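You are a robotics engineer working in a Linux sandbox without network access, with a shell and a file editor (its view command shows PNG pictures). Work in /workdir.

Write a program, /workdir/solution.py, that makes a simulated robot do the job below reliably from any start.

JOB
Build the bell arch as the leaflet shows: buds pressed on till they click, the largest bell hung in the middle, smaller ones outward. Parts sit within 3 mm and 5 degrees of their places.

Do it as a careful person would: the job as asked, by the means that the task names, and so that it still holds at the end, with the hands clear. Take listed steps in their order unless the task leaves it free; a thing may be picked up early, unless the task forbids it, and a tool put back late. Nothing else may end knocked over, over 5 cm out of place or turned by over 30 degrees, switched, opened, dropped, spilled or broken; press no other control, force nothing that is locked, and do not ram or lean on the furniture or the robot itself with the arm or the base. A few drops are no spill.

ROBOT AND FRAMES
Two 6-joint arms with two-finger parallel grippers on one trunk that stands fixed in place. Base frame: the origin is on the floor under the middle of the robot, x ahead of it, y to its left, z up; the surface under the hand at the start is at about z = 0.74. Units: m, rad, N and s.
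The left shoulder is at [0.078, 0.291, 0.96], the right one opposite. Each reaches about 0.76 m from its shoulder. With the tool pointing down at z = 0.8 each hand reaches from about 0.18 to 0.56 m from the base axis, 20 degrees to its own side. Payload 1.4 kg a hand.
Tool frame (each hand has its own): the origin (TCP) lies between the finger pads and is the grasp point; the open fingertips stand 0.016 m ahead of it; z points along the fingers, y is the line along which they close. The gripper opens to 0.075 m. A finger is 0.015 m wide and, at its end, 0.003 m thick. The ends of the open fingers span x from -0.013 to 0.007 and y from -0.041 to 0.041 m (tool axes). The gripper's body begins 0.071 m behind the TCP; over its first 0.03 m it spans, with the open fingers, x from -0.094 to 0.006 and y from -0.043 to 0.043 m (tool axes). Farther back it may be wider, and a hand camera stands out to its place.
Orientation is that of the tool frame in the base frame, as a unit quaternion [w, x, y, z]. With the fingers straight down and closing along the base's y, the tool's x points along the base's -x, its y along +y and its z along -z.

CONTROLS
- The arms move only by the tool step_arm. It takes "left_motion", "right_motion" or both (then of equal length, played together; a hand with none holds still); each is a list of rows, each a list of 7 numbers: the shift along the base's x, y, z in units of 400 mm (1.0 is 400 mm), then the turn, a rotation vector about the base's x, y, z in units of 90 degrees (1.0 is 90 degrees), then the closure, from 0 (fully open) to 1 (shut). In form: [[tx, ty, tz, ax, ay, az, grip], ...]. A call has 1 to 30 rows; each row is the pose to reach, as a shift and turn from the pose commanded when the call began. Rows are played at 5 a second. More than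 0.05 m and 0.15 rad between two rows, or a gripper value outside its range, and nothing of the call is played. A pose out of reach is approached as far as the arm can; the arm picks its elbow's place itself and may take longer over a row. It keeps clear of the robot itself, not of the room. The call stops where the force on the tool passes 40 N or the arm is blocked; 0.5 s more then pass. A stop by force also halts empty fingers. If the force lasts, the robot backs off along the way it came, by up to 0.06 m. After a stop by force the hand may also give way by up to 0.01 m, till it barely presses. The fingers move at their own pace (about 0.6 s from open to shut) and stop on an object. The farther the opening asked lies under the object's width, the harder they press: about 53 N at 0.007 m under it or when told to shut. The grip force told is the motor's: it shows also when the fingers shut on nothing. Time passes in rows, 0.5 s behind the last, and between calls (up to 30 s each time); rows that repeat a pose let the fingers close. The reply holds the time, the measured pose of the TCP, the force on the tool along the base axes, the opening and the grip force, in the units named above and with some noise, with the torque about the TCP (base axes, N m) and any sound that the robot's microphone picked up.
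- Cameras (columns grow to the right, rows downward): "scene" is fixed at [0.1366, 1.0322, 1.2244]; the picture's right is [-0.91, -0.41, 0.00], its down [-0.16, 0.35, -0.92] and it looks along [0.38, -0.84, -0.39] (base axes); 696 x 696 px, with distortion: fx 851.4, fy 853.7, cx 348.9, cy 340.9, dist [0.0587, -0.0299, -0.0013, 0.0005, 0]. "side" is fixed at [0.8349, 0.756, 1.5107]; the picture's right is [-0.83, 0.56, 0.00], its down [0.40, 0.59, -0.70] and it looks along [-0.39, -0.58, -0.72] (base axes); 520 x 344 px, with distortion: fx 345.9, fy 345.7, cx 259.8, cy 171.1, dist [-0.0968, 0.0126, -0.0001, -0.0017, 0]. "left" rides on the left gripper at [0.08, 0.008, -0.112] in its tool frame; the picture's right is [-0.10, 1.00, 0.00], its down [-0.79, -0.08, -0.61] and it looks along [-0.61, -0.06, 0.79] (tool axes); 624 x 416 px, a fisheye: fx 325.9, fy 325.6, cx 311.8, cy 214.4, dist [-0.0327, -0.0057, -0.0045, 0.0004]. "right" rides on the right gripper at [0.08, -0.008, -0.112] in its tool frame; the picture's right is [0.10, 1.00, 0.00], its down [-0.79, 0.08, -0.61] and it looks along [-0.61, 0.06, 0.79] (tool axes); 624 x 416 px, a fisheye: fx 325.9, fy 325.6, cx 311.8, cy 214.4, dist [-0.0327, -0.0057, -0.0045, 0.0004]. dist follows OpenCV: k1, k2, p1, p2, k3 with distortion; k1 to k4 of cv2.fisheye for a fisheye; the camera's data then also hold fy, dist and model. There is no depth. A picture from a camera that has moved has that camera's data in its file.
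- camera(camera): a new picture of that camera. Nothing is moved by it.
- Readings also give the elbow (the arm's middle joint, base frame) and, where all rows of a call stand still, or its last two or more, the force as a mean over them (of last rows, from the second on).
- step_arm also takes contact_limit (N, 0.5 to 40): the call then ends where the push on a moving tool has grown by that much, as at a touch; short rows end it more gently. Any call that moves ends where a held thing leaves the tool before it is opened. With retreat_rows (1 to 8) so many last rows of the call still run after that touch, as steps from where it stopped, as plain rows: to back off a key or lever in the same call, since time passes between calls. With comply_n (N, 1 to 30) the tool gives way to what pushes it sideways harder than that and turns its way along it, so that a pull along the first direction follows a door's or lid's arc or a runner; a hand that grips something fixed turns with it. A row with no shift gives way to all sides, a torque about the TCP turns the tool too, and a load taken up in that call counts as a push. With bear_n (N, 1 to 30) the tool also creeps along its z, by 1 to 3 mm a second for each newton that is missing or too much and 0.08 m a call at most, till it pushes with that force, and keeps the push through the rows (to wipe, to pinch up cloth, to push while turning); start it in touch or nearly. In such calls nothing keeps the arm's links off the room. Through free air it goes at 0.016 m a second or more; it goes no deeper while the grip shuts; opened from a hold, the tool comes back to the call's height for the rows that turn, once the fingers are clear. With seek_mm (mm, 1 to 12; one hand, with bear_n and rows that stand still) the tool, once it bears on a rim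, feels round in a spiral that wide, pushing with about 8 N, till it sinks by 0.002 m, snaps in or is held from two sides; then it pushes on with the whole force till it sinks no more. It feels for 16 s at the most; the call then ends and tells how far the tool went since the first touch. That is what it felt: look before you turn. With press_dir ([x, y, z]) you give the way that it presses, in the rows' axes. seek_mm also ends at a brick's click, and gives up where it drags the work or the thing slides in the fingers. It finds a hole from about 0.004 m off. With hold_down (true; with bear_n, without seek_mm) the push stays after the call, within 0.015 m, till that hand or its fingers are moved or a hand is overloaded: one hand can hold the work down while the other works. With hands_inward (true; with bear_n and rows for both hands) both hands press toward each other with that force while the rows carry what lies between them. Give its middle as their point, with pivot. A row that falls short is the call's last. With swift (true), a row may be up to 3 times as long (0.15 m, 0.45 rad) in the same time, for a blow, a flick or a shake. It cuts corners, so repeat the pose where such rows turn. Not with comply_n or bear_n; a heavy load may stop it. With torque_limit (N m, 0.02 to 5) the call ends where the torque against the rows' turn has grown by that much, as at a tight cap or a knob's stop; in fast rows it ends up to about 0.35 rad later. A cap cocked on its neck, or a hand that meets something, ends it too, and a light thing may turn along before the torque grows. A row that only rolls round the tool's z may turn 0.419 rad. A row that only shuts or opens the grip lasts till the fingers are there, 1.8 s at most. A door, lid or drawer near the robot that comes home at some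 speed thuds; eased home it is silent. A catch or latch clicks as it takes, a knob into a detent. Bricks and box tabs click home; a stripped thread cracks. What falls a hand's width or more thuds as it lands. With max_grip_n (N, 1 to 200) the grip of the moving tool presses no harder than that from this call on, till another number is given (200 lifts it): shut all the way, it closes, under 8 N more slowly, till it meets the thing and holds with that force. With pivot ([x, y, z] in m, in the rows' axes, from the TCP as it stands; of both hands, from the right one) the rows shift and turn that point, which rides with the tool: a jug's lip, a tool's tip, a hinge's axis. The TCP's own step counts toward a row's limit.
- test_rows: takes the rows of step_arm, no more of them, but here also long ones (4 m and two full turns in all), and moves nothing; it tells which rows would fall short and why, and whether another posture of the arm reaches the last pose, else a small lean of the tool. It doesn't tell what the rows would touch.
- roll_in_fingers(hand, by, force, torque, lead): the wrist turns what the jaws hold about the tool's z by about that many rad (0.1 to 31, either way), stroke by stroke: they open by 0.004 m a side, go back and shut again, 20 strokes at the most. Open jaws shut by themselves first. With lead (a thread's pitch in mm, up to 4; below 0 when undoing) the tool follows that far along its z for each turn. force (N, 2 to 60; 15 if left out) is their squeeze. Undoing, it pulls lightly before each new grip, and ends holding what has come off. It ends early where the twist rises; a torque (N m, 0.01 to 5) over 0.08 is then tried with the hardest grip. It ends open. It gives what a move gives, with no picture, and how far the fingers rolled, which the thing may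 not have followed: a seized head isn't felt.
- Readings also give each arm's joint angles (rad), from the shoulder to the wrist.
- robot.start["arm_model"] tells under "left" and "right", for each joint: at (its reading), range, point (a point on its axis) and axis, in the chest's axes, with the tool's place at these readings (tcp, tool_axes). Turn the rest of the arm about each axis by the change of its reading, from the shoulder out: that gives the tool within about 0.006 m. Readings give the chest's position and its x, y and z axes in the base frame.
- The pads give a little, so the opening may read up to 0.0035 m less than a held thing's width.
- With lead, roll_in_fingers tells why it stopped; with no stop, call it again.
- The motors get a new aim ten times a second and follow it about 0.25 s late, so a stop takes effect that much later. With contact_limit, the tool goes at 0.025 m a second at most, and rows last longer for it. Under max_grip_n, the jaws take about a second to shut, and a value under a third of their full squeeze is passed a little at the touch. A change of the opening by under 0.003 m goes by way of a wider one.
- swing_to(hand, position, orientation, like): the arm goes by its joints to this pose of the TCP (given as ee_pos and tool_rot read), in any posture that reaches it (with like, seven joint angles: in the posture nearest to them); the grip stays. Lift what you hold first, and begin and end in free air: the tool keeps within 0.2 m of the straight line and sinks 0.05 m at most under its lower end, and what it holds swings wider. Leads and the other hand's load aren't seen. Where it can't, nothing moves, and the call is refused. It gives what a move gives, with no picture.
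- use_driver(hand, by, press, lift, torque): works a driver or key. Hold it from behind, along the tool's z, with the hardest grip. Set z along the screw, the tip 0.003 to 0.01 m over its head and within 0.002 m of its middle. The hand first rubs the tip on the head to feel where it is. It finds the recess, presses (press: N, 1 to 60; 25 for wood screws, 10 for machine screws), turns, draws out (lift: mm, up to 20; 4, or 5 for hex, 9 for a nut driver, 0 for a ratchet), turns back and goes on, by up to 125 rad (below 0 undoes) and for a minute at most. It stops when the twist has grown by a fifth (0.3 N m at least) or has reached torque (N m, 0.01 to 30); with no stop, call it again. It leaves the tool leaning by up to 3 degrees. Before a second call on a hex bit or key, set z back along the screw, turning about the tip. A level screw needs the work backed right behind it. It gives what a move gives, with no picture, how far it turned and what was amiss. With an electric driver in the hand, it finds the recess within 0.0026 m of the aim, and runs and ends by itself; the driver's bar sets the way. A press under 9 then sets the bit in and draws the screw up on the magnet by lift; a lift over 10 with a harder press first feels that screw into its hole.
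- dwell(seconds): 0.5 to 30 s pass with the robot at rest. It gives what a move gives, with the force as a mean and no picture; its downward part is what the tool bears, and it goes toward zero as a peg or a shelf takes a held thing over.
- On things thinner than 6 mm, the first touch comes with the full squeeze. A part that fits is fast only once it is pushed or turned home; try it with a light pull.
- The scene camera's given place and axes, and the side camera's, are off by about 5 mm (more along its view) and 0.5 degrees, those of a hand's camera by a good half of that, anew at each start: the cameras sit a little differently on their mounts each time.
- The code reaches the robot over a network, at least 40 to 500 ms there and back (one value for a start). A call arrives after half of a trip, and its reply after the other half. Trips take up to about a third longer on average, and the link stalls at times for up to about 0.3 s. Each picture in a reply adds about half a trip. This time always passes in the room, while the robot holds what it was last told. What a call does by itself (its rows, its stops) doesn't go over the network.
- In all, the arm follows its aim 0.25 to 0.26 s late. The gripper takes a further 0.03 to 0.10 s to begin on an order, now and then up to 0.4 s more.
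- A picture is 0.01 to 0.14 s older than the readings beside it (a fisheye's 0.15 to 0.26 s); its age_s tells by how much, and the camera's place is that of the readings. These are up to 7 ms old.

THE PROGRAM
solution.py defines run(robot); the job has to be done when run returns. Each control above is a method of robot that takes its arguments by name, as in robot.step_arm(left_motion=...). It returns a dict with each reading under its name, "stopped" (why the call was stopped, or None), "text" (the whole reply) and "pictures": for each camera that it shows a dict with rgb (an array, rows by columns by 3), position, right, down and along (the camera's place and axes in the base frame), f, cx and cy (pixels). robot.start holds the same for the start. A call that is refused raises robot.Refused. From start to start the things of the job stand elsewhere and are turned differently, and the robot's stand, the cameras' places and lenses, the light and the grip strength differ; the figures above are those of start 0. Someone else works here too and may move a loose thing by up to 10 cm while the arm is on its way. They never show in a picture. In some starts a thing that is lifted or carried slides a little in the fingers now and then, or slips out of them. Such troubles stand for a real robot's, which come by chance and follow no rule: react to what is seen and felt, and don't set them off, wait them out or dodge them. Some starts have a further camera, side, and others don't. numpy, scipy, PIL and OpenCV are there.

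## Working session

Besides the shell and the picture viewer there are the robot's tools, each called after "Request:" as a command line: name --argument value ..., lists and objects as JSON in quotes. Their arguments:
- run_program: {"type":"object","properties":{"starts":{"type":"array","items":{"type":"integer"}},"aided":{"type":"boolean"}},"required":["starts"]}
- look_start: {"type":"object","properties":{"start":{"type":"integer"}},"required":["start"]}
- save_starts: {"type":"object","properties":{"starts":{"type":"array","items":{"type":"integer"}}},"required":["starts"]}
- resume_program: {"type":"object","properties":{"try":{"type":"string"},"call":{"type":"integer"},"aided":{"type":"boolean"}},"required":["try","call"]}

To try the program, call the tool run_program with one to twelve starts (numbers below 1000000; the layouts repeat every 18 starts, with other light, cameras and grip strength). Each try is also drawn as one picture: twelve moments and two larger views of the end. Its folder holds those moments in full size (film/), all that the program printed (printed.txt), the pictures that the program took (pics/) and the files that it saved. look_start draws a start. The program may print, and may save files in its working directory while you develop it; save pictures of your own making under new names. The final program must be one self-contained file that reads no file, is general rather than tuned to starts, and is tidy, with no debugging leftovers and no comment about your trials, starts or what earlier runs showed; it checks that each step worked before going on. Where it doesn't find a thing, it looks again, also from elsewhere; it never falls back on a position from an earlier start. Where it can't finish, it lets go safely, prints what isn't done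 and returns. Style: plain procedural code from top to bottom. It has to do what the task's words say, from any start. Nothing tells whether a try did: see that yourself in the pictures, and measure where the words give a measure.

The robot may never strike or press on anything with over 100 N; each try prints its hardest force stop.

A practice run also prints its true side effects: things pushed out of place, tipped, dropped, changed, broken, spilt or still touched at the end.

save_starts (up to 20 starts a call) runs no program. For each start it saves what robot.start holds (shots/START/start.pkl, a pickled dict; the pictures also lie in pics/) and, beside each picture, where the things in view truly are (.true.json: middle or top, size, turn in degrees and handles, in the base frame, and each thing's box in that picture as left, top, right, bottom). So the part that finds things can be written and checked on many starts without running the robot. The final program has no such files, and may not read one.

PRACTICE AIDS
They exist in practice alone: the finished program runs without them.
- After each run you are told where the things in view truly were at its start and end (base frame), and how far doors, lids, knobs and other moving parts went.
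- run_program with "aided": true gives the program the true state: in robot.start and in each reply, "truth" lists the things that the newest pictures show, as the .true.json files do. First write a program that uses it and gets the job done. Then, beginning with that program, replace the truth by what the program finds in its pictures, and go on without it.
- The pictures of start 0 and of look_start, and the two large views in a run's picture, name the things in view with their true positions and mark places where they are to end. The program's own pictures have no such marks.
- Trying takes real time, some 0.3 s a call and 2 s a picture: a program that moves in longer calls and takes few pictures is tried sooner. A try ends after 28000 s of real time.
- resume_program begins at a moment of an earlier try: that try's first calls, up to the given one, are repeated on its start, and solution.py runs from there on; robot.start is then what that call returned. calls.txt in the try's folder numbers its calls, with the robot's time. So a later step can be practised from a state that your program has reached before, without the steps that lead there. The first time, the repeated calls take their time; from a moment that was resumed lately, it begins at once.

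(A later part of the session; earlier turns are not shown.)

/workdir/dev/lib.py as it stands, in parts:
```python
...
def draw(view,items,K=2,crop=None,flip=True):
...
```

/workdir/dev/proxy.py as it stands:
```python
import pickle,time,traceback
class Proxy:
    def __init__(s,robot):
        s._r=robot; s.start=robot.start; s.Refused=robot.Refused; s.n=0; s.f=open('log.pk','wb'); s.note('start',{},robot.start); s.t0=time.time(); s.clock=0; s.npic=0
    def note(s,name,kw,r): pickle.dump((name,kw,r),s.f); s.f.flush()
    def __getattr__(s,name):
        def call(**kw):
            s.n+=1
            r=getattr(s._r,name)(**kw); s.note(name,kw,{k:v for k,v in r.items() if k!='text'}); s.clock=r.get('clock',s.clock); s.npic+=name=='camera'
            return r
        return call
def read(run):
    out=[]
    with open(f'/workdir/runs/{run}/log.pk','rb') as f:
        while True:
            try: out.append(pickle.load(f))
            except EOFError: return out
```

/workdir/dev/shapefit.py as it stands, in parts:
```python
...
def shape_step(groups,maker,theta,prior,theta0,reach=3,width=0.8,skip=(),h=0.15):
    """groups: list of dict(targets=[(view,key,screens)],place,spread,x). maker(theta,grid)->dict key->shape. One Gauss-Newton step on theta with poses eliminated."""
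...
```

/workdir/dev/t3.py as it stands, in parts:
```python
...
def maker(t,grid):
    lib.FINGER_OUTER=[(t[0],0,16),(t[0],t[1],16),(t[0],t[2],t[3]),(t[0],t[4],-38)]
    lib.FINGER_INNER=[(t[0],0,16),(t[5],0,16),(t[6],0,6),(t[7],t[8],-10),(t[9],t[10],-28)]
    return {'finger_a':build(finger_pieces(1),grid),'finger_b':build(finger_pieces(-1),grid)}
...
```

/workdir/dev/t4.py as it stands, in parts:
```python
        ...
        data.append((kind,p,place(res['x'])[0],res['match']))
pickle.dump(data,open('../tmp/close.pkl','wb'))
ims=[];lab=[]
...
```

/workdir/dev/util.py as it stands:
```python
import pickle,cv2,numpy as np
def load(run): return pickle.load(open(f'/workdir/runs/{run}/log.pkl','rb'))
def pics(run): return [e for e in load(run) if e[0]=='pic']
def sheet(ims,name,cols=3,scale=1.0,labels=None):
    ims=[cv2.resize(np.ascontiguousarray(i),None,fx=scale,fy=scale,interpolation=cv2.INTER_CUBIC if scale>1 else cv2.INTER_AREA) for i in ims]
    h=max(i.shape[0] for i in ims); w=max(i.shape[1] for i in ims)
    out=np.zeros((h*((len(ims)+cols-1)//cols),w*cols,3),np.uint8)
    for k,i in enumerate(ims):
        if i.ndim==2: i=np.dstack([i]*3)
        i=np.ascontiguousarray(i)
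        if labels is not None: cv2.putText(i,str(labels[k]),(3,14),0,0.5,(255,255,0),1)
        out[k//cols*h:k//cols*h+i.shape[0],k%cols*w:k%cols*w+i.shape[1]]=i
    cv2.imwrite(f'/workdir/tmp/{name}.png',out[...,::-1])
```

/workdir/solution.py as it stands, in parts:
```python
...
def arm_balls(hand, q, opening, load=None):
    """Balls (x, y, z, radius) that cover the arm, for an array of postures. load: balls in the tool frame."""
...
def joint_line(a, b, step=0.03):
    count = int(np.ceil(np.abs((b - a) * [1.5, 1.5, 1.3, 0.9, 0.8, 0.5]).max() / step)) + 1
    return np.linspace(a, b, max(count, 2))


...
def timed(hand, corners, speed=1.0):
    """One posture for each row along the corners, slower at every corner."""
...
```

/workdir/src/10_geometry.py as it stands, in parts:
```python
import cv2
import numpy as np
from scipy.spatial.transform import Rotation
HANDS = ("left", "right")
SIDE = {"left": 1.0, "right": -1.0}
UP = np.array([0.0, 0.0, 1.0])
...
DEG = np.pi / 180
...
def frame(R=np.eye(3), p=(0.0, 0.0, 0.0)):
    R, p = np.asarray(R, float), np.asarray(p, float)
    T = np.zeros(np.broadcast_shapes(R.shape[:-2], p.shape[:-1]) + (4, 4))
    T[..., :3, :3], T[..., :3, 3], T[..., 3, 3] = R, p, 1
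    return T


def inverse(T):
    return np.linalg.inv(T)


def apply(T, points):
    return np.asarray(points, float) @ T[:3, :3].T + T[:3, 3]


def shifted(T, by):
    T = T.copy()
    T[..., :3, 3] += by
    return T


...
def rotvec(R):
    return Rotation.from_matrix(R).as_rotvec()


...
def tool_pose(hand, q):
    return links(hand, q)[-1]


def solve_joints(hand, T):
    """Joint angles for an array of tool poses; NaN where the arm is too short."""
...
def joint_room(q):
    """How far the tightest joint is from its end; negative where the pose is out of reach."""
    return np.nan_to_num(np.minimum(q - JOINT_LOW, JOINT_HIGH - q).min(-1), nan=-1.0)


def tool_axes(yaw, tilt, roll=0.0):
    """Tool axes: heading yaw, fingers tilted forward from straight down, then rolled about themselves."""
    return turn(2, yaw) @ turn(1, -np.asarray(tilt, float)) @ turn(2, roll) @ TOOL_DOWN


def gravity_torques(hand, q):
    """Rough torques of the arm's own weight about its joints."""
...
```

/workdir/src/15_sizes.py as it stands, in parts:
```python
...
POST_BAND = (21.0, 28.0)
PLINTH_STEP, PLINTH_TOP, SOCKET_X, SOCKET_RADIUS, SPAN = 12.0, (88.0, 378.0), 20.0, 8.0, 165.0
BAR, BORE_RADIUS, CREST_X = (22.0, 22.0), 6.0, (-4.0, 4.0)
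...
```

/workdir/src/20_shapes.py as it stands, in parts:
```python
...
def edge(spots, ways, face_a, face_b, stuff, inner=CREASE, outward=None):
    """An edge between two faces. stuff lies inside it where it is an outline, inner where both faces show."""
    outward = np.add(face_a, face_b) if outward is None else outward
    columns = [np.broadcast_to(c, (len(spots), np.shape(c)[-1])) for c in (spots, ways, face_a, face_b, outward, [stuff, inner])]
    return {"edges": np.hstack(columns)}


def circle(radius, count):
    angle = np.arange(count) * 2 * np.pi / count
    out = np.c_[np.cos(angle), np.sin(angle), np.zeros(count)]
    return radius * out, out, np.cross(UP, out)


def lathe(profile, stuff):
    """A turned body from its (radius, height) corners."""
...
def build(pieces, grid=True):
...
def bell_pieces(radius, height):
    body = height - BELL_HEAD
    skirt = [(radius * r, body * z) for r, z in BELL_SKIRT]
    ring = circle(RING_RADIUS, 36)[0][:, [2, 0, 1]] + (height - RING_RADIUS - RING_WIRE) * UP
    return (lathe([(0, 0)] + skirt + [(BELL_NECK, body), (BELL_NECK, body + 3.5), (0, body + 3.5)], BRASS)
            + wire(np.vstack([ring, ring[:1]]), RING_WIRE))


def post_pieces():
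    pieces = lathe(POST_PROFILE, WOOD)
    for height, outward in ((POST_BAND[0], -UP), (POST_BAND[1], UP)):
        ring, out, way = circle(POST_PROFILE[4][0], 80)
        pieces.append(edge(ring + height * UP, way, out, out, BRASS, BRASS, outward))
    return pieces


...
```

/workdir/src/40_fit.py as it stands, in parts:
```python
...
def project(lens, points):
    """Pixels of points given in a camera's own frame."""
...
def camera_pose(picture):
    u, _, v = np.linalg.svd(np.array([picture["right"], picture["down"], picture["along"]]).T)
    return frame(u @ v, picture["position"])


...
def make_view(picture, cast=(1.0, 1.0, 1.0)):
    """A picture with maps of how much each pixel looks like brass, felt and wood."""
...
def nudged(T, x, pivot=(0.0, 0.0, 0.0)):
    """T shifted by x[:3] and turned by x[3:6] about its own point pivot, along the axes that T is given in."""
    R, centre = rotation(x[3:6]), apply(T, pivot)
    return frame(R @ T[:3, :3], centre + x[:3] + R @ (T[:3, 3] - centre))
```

View /workdir/tmp/a.png

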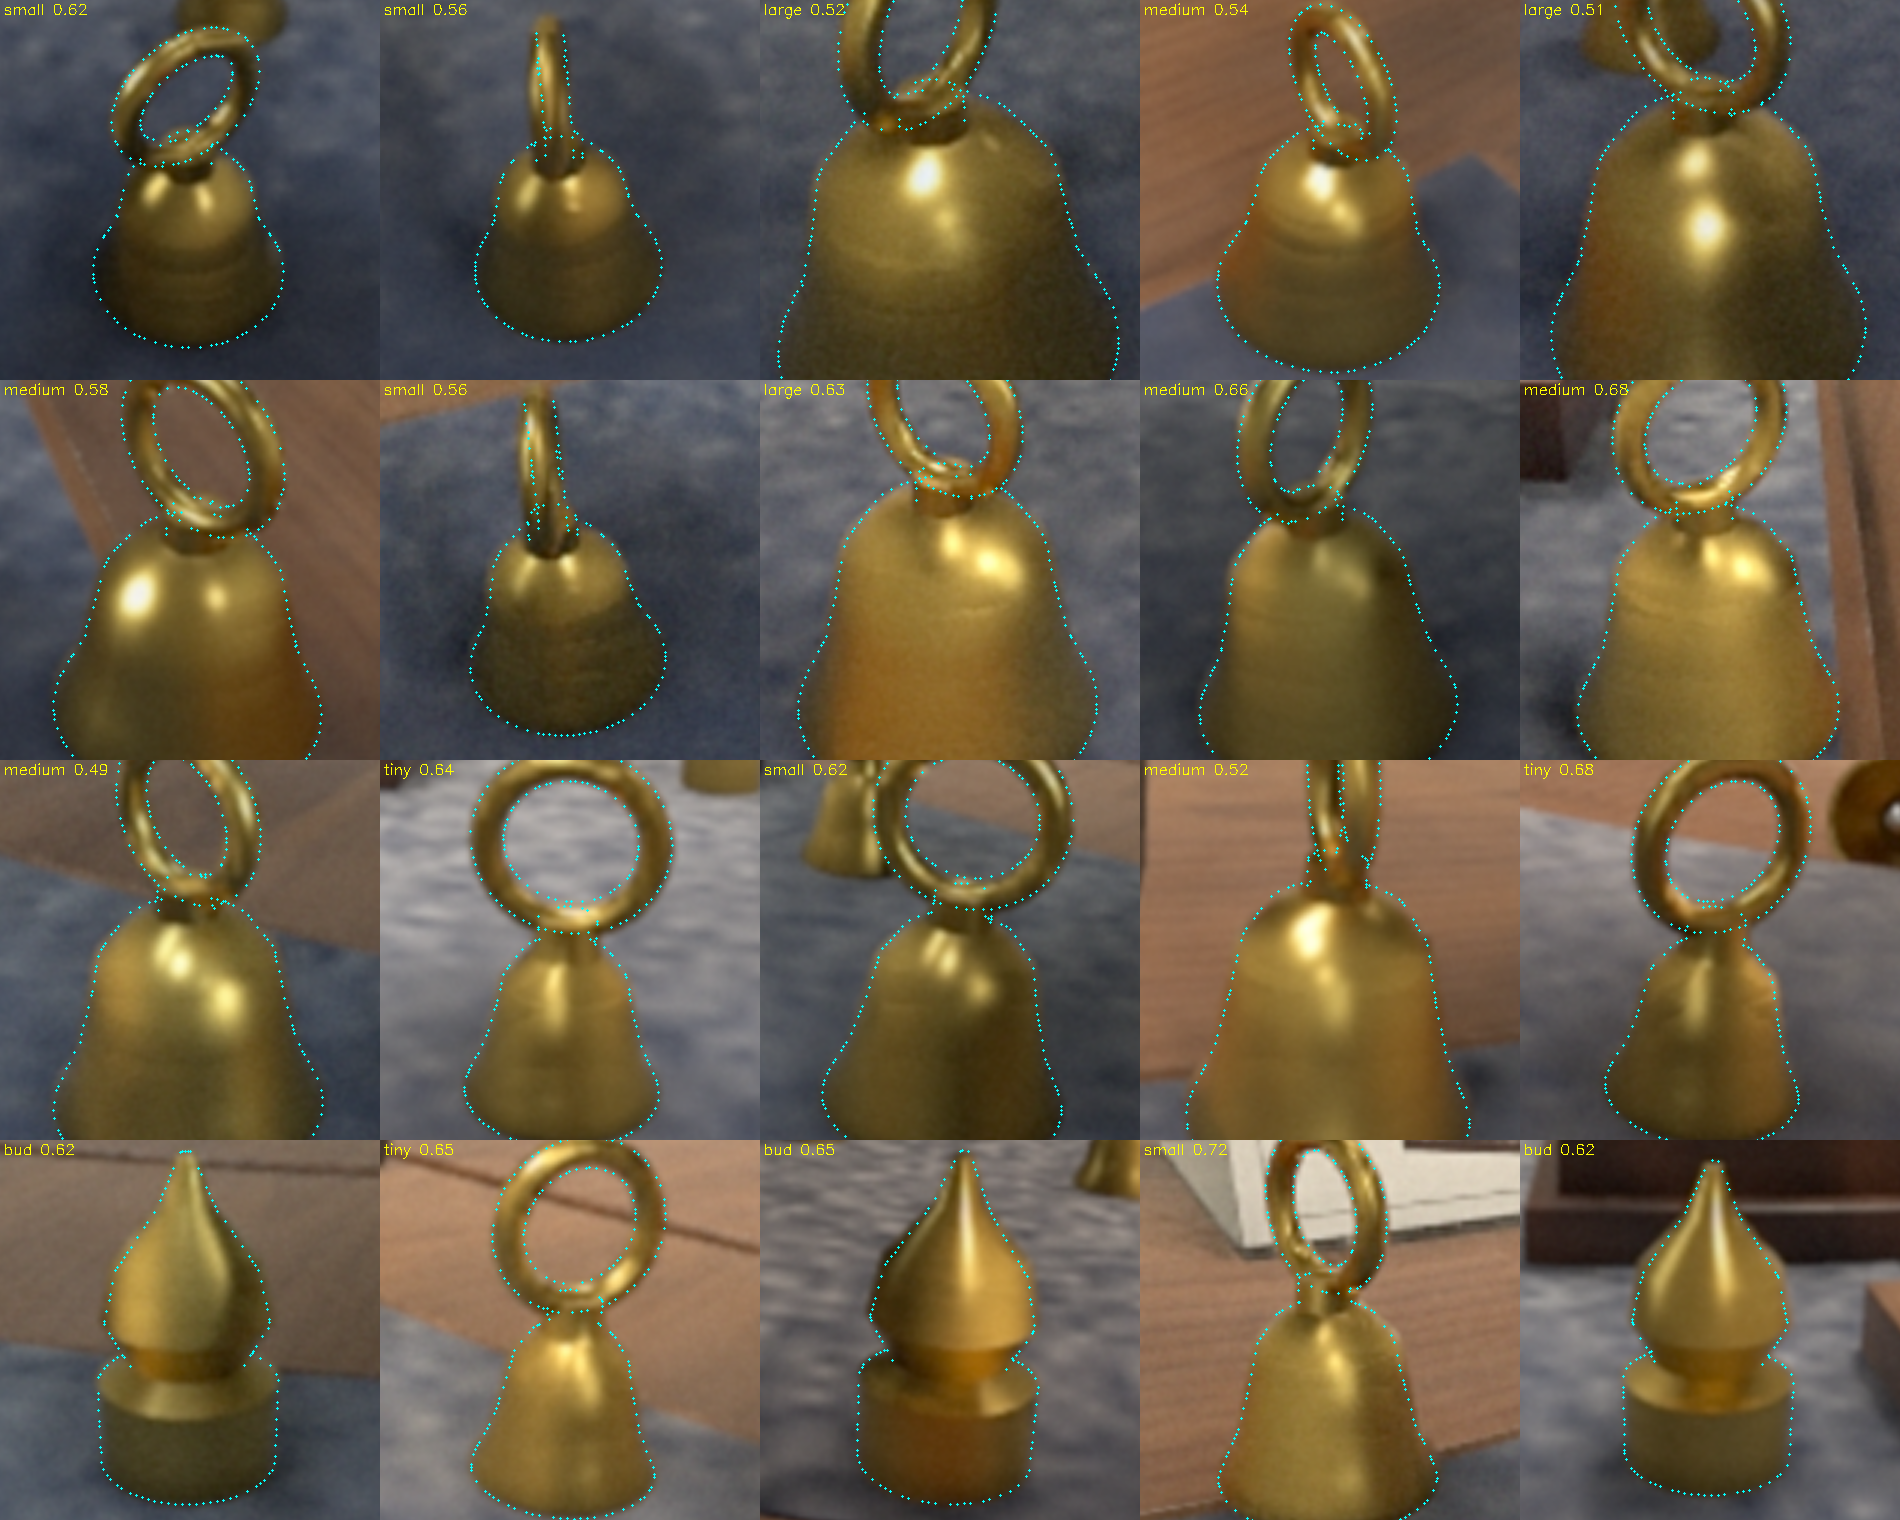

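```bash
cd /workdir/dev; cat > t5.py <<'EOF'
from shapefit import *
import lib
def grey(p):
    g=p['rgb'][360:400,260:360].reshape(-1,3).mean(0); return g/g.mean()
data=pickle.load(open('../tmp/close.pkl','rb'))
def groups_of(kinds):
    return [dict(targets=[(make_view(p,grey(p)),k,[])],place=(lambda x,T=T:[nudged(T,x,(0,0,.02))]),spread=[.005]*3+[.03]*3,x=None) for k,p,T,m in data if k in kinds]
def go(groups,maker,t0,prior):
    t0=np.array(t0,float); prior=np.array(prior,float); t=t0.copy()
    for reach,width in [(4,1.5),(3,1)]+[(3,.8)]*6: t,m,sd=shape_step(groups,maker,t,prior,t0,reach,width,skip=(CREASE,))
    print(round(m,3),t,sd,sep='\n'); return maker(t,True)
def bell(t,grid):
    lib.BELL_SKIRT=[(1,0),(t[0]/20,.1),(t[1]/20,.28),(t[2]/20,.5),(t[3]/20,.72),(t[4]/20,.85),(t[5]/20,.95)]
    lib.BELL_HEAD,lib.BELL_NECK,lib.RING_RADIUS,lib.RING_WIRE=t[6:10]
    lib.BELLS={k:(t[10+2*i],t[11+2*i]) for i,k in enumerate(('large','medium','small','tiny'))}
    return {k:build(bell_pieces(*s),grid) for k,s in lib.BELLS.items()}
G=groups_of(BELLS); S=go(G,bell,[18.6,16,14,12.5,10.7,7,24,3.3,9.2,1.8,21.5,61,18,55.3,15,50,12,45],[1]*7+[.5,.5,.3]+[.05,.1]*4)
def bud(t,grid):
    return {'bud':build(lathe([(0,0),(11,0),(11,t[0]),(t[1],t[2]),(t[3],t[4]),(t[5],t[6]),(t[7],t[8]),(t[9],41),(0,41)],BRASS),grid)}
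go(groups_of(['bud']),bud,[11.5,7,14.5,9.8,20,8.5,26,3.5,34,.6],[1]*10)
def post(t,grid):
    lib.POST_PROFILE=[(0,0),(t[0],0),(t[0],t[1]),(t[2],t[1]),(t[2],t[3]),(t[4],t[5]),(t[6],44),(t[7],57),(t[8],85),(t[9],t[10]),(t[11],t[12]),(t[13],t[14]),(t[15],t[16]),(t[15],t[17]),(t[18],t[17]),(t[18],177.5),(t[19],179),(0,179)]
    lib.POST_BAND=tuple(t[20:22])
    P=lathe(lib.POST_PROFILE,WOOD)
    for height,outward in ((t[20],-UP),(t[21],UP)):
        ring,out,way=circle(t[2],80); P.append(edge(ring+height*UP,way,out,out,BRASS,BRASS,outward))
    return {'post':build(P,grid)}
G=groups_of(['post']); print(len(G)); S=go(G,post,[7,20,14.6,29,10,34,12.3,13,11.3,9,121,12.5,126,8.5,131,14,141,146,5,4,21,28],[1]*22)
ims=[]
for g in G[:12]:
    v=g['targets'][0][0]; T=g['place'](g['x'])[0]
    for z in (0.02,0.15):
        u=project(v['lens'],apply(T,(0,0,z))); im=draw(v,[(S['post'],T,[])],3,flip=False); c=(u*3).astype(int)+400
        ims.append(np.pad(im,((400,400),(400,400),(0,0)))[max(c[1]-180,0):c[1]+180,c[0]-120:c[0]+120][::-1,::-1] if 0<u[1]<400 else np.zeros((9,9,3),np.uint8))
sheet(ims,'a',8)
EOF
python t5.py
```

```text
0.637
[18.25 16.04 14.39 12.98 10.15  6.09 23.61  3.76  9.51  1.77 21.53 61.05 18.08 55.22 14.99 49.95 11.98 44.87]
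[0.14 0.08 0.06 0.04 0.07 0.17 0.06 0.04 0.02 0.01 0.04 0.09 0.04 0.09 0.04 0.09 0.03 0.08]
0.745
[11.76  6.6  14.75 10.22 21.08  8.92 27.72  3.13 35.03  1.03]
[0.21 0.51 0.85 0.09 0.26 0.19 0.35 0.25 0.42 0.16]
20
0.661
[  7.09  19.25  14.97  28.93   9.76  33.7   12.78  13.22  10.13   8.62 118.96  12.63 124.09   8.75 129.46  13.78 138.36 146.4    4.73   4.33  19.64  27.72]
[0.11 0.24 0.07 0.25 0.24 0.69 0.1  0.06 0.04 0.05 0.25 0.06 0.21 0.08 0.21 0.06 0.22 0.13 0.03 0.16 0.32 0.25]
```

View /workdir/tmp/a.png

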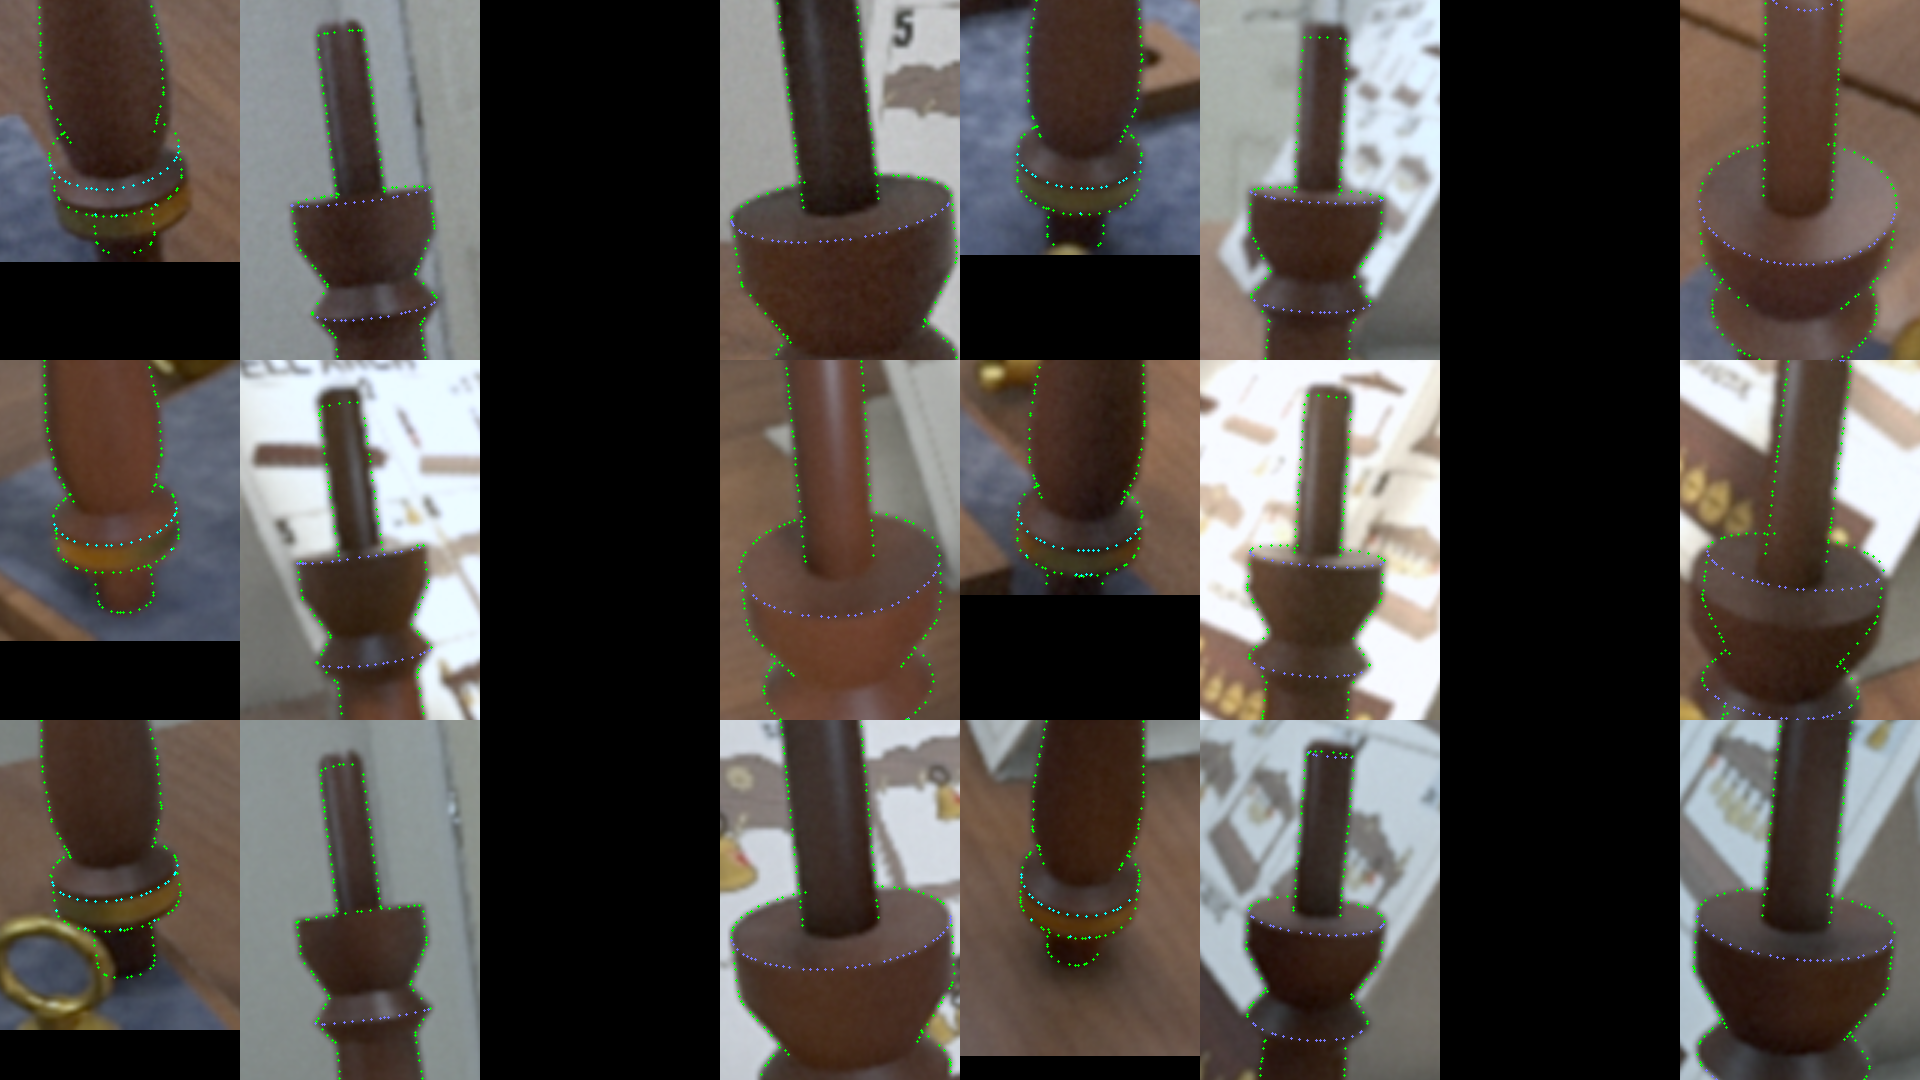

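```bash
cd /workdir/dev; python - <<'EOF'
s=open('t5.py').read()
a=s.index('def bell'); b=s.index('def post')
s=s[:a]+s[b:]
s=s.replace("G=groups_of(['post']); print(len(G)); S=go(G,post,[7,20,14.6,29,10,34,12.3,13,11.3,9,121,12.5,126,8.5,131,14,141,146,5,4,21,28],[1]*22)",
"""G=groups_of(['post']); t0=[7,19,14.8,28.5,9.7,33,12.6,13,10,8.5,117,12.5,122,8.6,127.5,13.6,136,144,4.7,3.8,19.5,27.3]; S=post(np.array(t0),True)
for g in G:
    g['place']=lambda x,T=g['place'](np.zeros(6))[0]:[nudged(T,x,(0,0,.1))]
    rs=[fit([(g['targets'][0][0],S['post'],[])],g['place'],g['spread'],np.r_[g['place'](np.zeros(6))[0][:3,2]*d,0,0,0],reaches=(14,6,3),guesses=500) for d in (-.006,-.003,0,.003,.006)]; g['x']=max(rs,key=lambda r:r['match'])['x']
S=go(G,post,t0,[1]*22); print(np.array([g['match'] for g in G]))""")
open('t6.py','w').write(s)
EOF
python t6.py
```

```text
0.684
[  7.06  18.61  14.83  28.37   9.64  32.59  12.83  13.07   9.98   8.73 117.21  12.78 122.15   8.69 127.45  13.92 136.67 144.77   4.77   3.66  18.75  27.24]
[0.11 0.22 0.07 0.24 0.24 0.77 0.09 0.06 0.04 0.05 0.25 0.06 0.19 0.08 0.2  0.06 0.2  0.11 0.02 0.18 0.37 0.23]
[0.6  0.75 0.63 0.62 0.7  0.55 0.64 0.66 0.68 0.81 0.7  0.84 0.72 0.71 0.71 0.66 0.78 0.62 0.68 0.61]
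```

```bash
cd /workdir; python - <<'EOF'
s=open('src/15_sizes.py').read()
a=s.index('BELLS ='); b=s.index('PLINTH_STEP')
s=s[:a]+'''BELLS = {"large": (21.5, 61), "medium": (18, 55.2), "small": (15, 50), "tiny": (12, 44.9)}
BELL_SKIRT = [(1, 0), (0.912, 0.1), (0.802, 0.28), (0.72, 0.5), (0.649, 0.72), (0.508, 0.85), (0.305, 0.95)]
BELL_HEAD, BELL_NECK, RING_RADIUS, RING_WIRE = 23.6, 3.7, 9.5, 1.77
BUD_PROFILE = [(0, 0), (11, 0), (11, 11.8), (6.6, 14.8), (10.2, 21.1), (8.9, 27.7), (3.1, 35), (1, 41), (0, 41)]
POST_PROFILE = [(0, 0), (7, 0), (7, 18.5), (14.8, 18.5), (14.8, 28.3), (9.6, 32.6), (12.8, 44), (13.1, 57), (10, 85), (8.7, 117.2),
                (12.8, 122.2), (8.7, 127.5), (13.9, 136.7), (13.9, 144.7), (4.75, 144.7), (4.75, 177.5), (3.7, 179), (0, 179)]
POST_BAND = (18.8, 27.2)
'''+s[b:]
open('src/15_sizes.py','w').write(s)
s=open('src/20_shapes.py').read()
s=s.replace("circle(POST_PROFILE[4][0], 80)","circle(POST_PROFILE[3][0], 80)")
open('src/20_shapes.py','w').write(s)
s=open('src/10_geometry.py').read()
s=s.replace("import cv2\n","from itertools import combinations\nfrom types import SimpleNamespace\n\nimport cv2\n")
open('src/10_geometry.py','w').write(s)
EOF
cat > src/50_arm.py <<'EOF'


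# ---------------------------------------------------------------- driving an arm
# A joint rests short of its command by its friction, and its link lies off its reading by an offset,
# by a sag under the arm's weight and by the play of its gear. arm.errors holds these three rows.

FRICTION = np.array([0.25, 0.85, 0.8, 0.7, 0.65, 0.55]) * DEG
USUAL_ERRORS = np.array([[0, 0, 0, 0, 0, 0], [0, 0.07, 0.25, 1.0, 4.0, 0], [0.15, 0.05, 0.05, 0.3, 0.3, 1.2]]) * DEG
ERROR_SPREAD = np.array([[1.2, 1.5, 2, 3, 2, 2], [1e-3, 0.04, 0.12, 0.4, 1.2, 1e-3], [0.08, 0.05, 0.05, 0.15, 0.15, 0.6]]) * DEG
FULL_OPENING = 0.075


def read_joints(reply, hand):
    q, s = reply[hand + "_joint angles"], SIDE[hand]
    return np.array([-s * q[0], q[1], q[3], q[4], s * (q[5] - np.pi / 2), s * q[6]])


def new_arm(reply, hand):
    read, picture = read_joints(reply, hand), reply["pictures"][hand]
    return SimpleNamespace(hand=hand, read=read, lead=np.zeros(6), side=np.zeros(6), errors=USUAL_ERRORS.copy(),
                           mount=inverse(tool_pose(hand, read)) @ camera_pose(picture), asked=FULL_OPENING,
                           opening=reply[hand + "_gripper_width"], force=np.zeros(3), held=None, grasp=None)


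def link_angles(hand, read, side, errors):
    return read + errors[0] + errors[1] * gravity_torques(hand, read) - errors[2] * side


def posture(arm):
    return link_angles(arm.hand, arm.read, arm.side, arm.errors)


def pose(arm):
    return tool_pose(arm.hand, posture(arm))


def play_side(arm, side, change):
    return np.clip(side + change / np.maximum(arm.errors[2], 0.02 * DEG), -1, 1)


def commands(arm, postures):
    """The joint commands under which the links pass through these postures."""
    rows, before, side, lead = [], posture(arm), arm.side, arm.lead
    for q in postures:
        moving = np.abs(q - before) > 0.02 * DEG
        side, lead = np.where(moving, np.sign(q - before), side), np.where(moving, np.sign(q - before) * FRICTION, lead)
        read = q
        for _ in range(3):
            read = read + q - link_angles(arm.hand, read, side, arm.errors)
        rows.append(read + lead)
        before = np.where(moving, q, before)
    return np.array(rows)


def motion_rows(arm, aims):
    start, T = tool_pose(arm.hand, arm.read + arm.lead), tool_pose(arm.hand, aims)
    return np.c_[(T[:, :3, 3] - start[:3, 3]) / 0.4, rotvec(T[:, :3, :3] @ start[:3, :3].T) / (np.pi / 2),
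                 np.full(len(T), np.clip(1 - arm.asked / FULL_OPENING, 0, 1))].tolist()


def take_readings(arm, reply, aims, whole):
    """Follow the joints' friction and play through the commands that were played."""
    read = read_joints(reply, arm.hand)
    if not whole:
        aims = aims[:np.argmin(np.abs(aims - read).max(1))]
    guess, way = arm.read, np.zeros(6)
    for aim in aims:
        change = np.clip(guess, aim - FRICTION, aim + FRICTION) - guess
        guess, way = guess + change, np.where(np.abs(change) > 0.01 * DEG, np.sign(change), way)
        arm.side = play_side(arm, arm.side, change)
    travelled = np.abs(guess - arm.read) > 2.5 * DEG
    arm.side = np.where(travelled, arm.side, play_side(arm, arm.side, read - guess))
    way = np.where(travelled | (np.abs(read - arm.read) < 0.1 * DEG), way * travelled, np.sign(read - arm.read))
    rest = np.clip(aims[-1] - read, -FRICTION, FRICTION) if whole else np.zeros(6)
    arm.lead = np.where((way != 0) & whole, way * FRICTION, rest)
    arm.read, arm.opening = read, reply[arm.hand + "_gripper_width"]
    arm.force = np.array(reply[arm.hand + "_ft_force"])


def play(job, arm, postures, **options):
    """Take the arm through these postures, one a row. Returns the last reply, with "whole" set if none was cut short."""
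    postures = list(postures)
    while True:
        aims = commands(arm, postures[:30])
        reply = job.robot.step_arm(**{arm.hand + "_motion": motion_rows(arm, aims)}, **options)
        whole = not reply["stopped"] and not any(" hand " in key for key in reply)
        take_readings(arm, reply, aims, whole)
        postures = postures[30:]
        if not whole or not postures:
            return dict(reply, whole=whole)


def set_fingers(job, arm, opening, **options):
    arm.asked = opening
    return play(job, arm, [posture(arm)], **options)


def settle(job, arm, T, tolerance=0.0007, point=(0.0, 0.0, 0.0), turn_weight=0.03):
    """Bring a point of the tool exactly to where it lies in T, stirring as few joints as will do."""
    for _ in range(5):
        q = posture(arm)
        now, near = tool_pose(arm.hand, q), tool_pose(arm.hand, q + 1e-4 * np.eye(6))
        miss = np.r_[apply(T, point) - apply(now, point), turn_weight * rotvec(T[:3, :3] @ now[:3, :3].T)]
        slope = np.c_[near[:, :3, :3] @ point + near[:, :3, 3] - apply(now, point),
                      turn_weight * rotvec(near[:, :3, :3] @ now[:3, :3].T)].T / 1e-4
        noise = np.linalg.norm(slope, axis=0) * np.array([0.1, 0.05, 0.05, 0.07, 0.07, 0.5]) * DEG
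        best, change = np.linalg.norm(miss), None
        if np.linalg.norm(miss[:3]) < tolerance and np.linalg.norm(miss[3:]) < 1.5 * tolerance:
            return True
        for joints in (list(c) for count in range(1, 7) for c in combinations(range(6), count)):
            steps = np.linalg.solve(slope[:, joints].T @ slope[:, joints] + 1e-5 * np.eye(len(joints)), slope[:, joints].T @ miss)
            left = np.linalg.norm(np.r_[miss - slope[:, joints] @ steps, noise[joints]])
            if left < best:
                best, change = left, np.eye(6)[:, joints] @ steps
        if change is None:
            return True
        if not play(job, arm, timed(arm.hand, [q, q + change], 0.5) + [q + change])["whole"]:
            return False
    return np.linalg.norm(apply(T, point) - apply(pose(arm), point)) < 3 * tolerance
EOF
cat > dev/exp_survey.py <<'EOF'


import sys,copy; sys.path.insert(0,'/workdir/dev')
from proxy import Proxy
SURVEY={"left":[(.27,.20,1.0,-15,0),(.45,.27,.99,-65,8),(.42,.36,.99,0,32),(.45,.47,.99,65,8),(.40,.64,.99,-45,0),(.24,.62,1.0,20,0),(.26,.44,1.01,10,0)],
        "right":[(.28,-.04,1.0,15,0),(.42,-.05,.99,70,10),(.42,-.16,.99,10,30),(.45,-.2,.99,-60,8),(.43,-.42,.99,50,5),(.25,-.4,1.0,-5,0),(.26,-.24,1.01,-10,0)]}
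def run(robot):
    robot=Proxy(robot); job=SimpleNamespace(robot=robot); arms={h:new_arm(robot.start,h) for h in HANDS}
    truth=robot.start['truth']
    for h in HANDS:
        arm=arms[h]
        for k,(x,y,z,yaw,tilt) in enumerate(SURVEY[h]):
            q=solve_joints(h,frame(tool_axes(yaw*DEG,tilt*DEG),(x,y,z)))
            r=play(job,arm,timed(h,[posture(arm),q])+[q]*2)
            if not r['whole']: print('short',h,k,r['stopped'],[k for k in r if ' hand ' in k])
            robot.note('view',{'hand':h,'aim':q},copy.deepcopy(arms)); truth+=robot.camera(camera=h)['truth']
    for c in ('scene','side'): robot.note('view',{'hand':c},copy.deepcopy(arms)); truth+=robot.camera(camera=c)['truth']
    b=[t for t in truth if 'board' in t['name']][0]['centre']; rng=np.random.default_rng(1)
    if round(b[0]*1000)%3==0:
        h='left'; arm=arms[h]; T0=frame(tool_axes(0,0.6),(.4,.3,1.0)); out=[]
        play(job,arm,timed(h,[posture(arm),solve_joints(h,T0)]))
        for k in range(10):
            T=shifted(T0,rng.normal(size=3)*.002); n=robot.n; ok=settle(job,arm,T); out.append(f"{robot.n-n}:{np.linalg.norm(pose(arm)[:3,3]-T[:3,3])*1000:.1f}")
        print(*out)
EOF
cat > build.sh <<'EOF'
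#!/bin/bash
cd /workdir; cat src/*.py $@ > solution.py; python -c "import ast;ast.parse(open('solution.py').read())" && wc -l solution.py
EOF
chmod +x build.sh; ./build.sh dev/exp_survey.py; cd dev; python - <<'EOF'
from lib import *
exec(open('exp_survey.py').read())
for h in HANDS:
    Q=[solve_joints(h,frame(tool_axes(yaw*DEG,tilt*DEG),(x,y,z))) for x,y,z,yaw,tilt in SURVEY[h]]
    for a,b in zip(Q,Q[1:]+Q[-1:]):
        c,r=arm_balls(h,joint_line(a,b),.075); print(a/DEG,round(joint_room(a)/DEG,1),(c[...,2]-r).min().round(3),(c[...,0]+r).max().round(3))
EOF
```

```text
809 solution.py
[-23.8    0.93  99.12  79.95  -0.     8.8 ] 7.7 0.974 0.571
[ -6.94  28.91  64.92  81.92  -6.78 -57.81] 5.7 0.972 0.571
[ 10.98   0.89 104.36  43.23  -5.79  -9.35] 44.4 0.974 0.565Traceback (most recent call last):
  File "<stdin>", line 6, in <module>
  File "/workdir/src/30_paths.py", line 70, in joint_line
    count = int(np.ceil(np.abs((b - a) * [1.5, 1.5, 1.3, 0.9, 0.8, 0.5]).max() / step)) + 1
            ~~~^^^^^^^^^^^^^^^^^^^^^^^^^^^^^^^^^^^^^^^^^^^^^^^^^^^^^^^^^^^^^^^^^^^^^^^^
ValueError: cannot convert float NaN to integer
```

```bash
cd /workdir/dev; python - <<'EOF'
s=open('exp_survey.py').read()
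a=s.index('SURVEY=');b=s.index('def run')
s=s[:a]+'''SURVEY={"left":[(.27,.20,1.0,-15,0),(.45,.27,.99,-65,8),(.42,.36,.99,0,32),(.40,.45,.99,75,10),(.37,.57,.99,-35,4),(.22,.60,1.0,25,0),(.27,.44,1.0,10,0)],
        "right":[(.27,-.05,1.0,15,0),(.39,-.08,.99,75,12),(.42,-.16,.99,10,30),(.44,-.22,.99,-60,12),(.43,-.40,.99,55,8),(.26,-.4,1.0,-5,0),(.28,-.24,1.0,-10,0)]}
'''+s[b:]
open('exp_survey.py','w').write(s)
from lib import *
exec(open('exp_survey.py').read())
for h in HANDS:
    Q=[solve_joints(h,frame(tool_axes(yaw*DEG,tilt*DEG),(x,y,z))) for x,y,z,yaw,tilt in SURVEY[h]]
    for a,b in zip(Q,Q[1:]+Q[-1:]):
        if np.isnan(a+b).any(): print('nan',a); continue
        c,r=arm_balls(h,joint_line(a,b),.075); print(a/DEG,round(joint_room(a)/DEG,1),(c[...,2]-r).min().round(3),(c[...,0]+r).max().round(3))
EOF
```

```text
[-23.8    0.93  99.12  79.95  -0.     8.8 ] 7.7 0.974 0.571
[ -6.94  28.91  64.92  81.92  -6.78 -57.81] 5.7 0.972 0.571
[ 10.98   0.89 104.36  43.23  -5.79  -9.35] 44.4 0.969 0.51
[25.5  22.77 73.82 76.88  7.59 49.07] 10.8 0.973 0.51
[ 36.78  35.39  55.14  88.21  -3.8  -71.73] -0.6 0.974 0.496
[ 57.9   23.88  71.01  85.11  -0.   -32.9 ] 2.6 0.984 0.417
[ 30.23   4.68  95.17  80.15  -0.   -20.23] 7.5 0.984 0.417
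[ 45.99  20.72  75.44  83.84  -0.   -30.99] 3.8 0.973 0.492
[34.48 27.6  66.83 76.39  7.76 39.89] 11.3 0.971 0.496
[ 22.72   7.32  96.74  46.55  -6.32 -11.06] 41.1 0.97 0.556
[ 10.71  26.22  68.7   81.07 -11.32 -70.31] 6.6 0.972 0.564
[-12.31  26.39  68.65  81.85   7.38  67.11] 5.8 0.974 0.553
[-23.07  -1.45 101.49  79.96  -0.    18.07] 7.7 0.984 0.44
[ 11.25  -0.7  100.75  79.95  -0.   -21.25] 7.7 0.984 0.435
```

```bash
cd /workdir; sed -i 's/(.37,.57,.99,-35,4),(.22,.60,1.0,25,0)/(.36,.54,.99,-30,10),(.22,.57,.99,25,0)/; s/(.27,-.05,1.0,15,0)/(.27,-.07,.99,15,0)/' dev/exp_survey.py; ./build.sh dev/exp_survey.py
```

```text
809 solution.py
```

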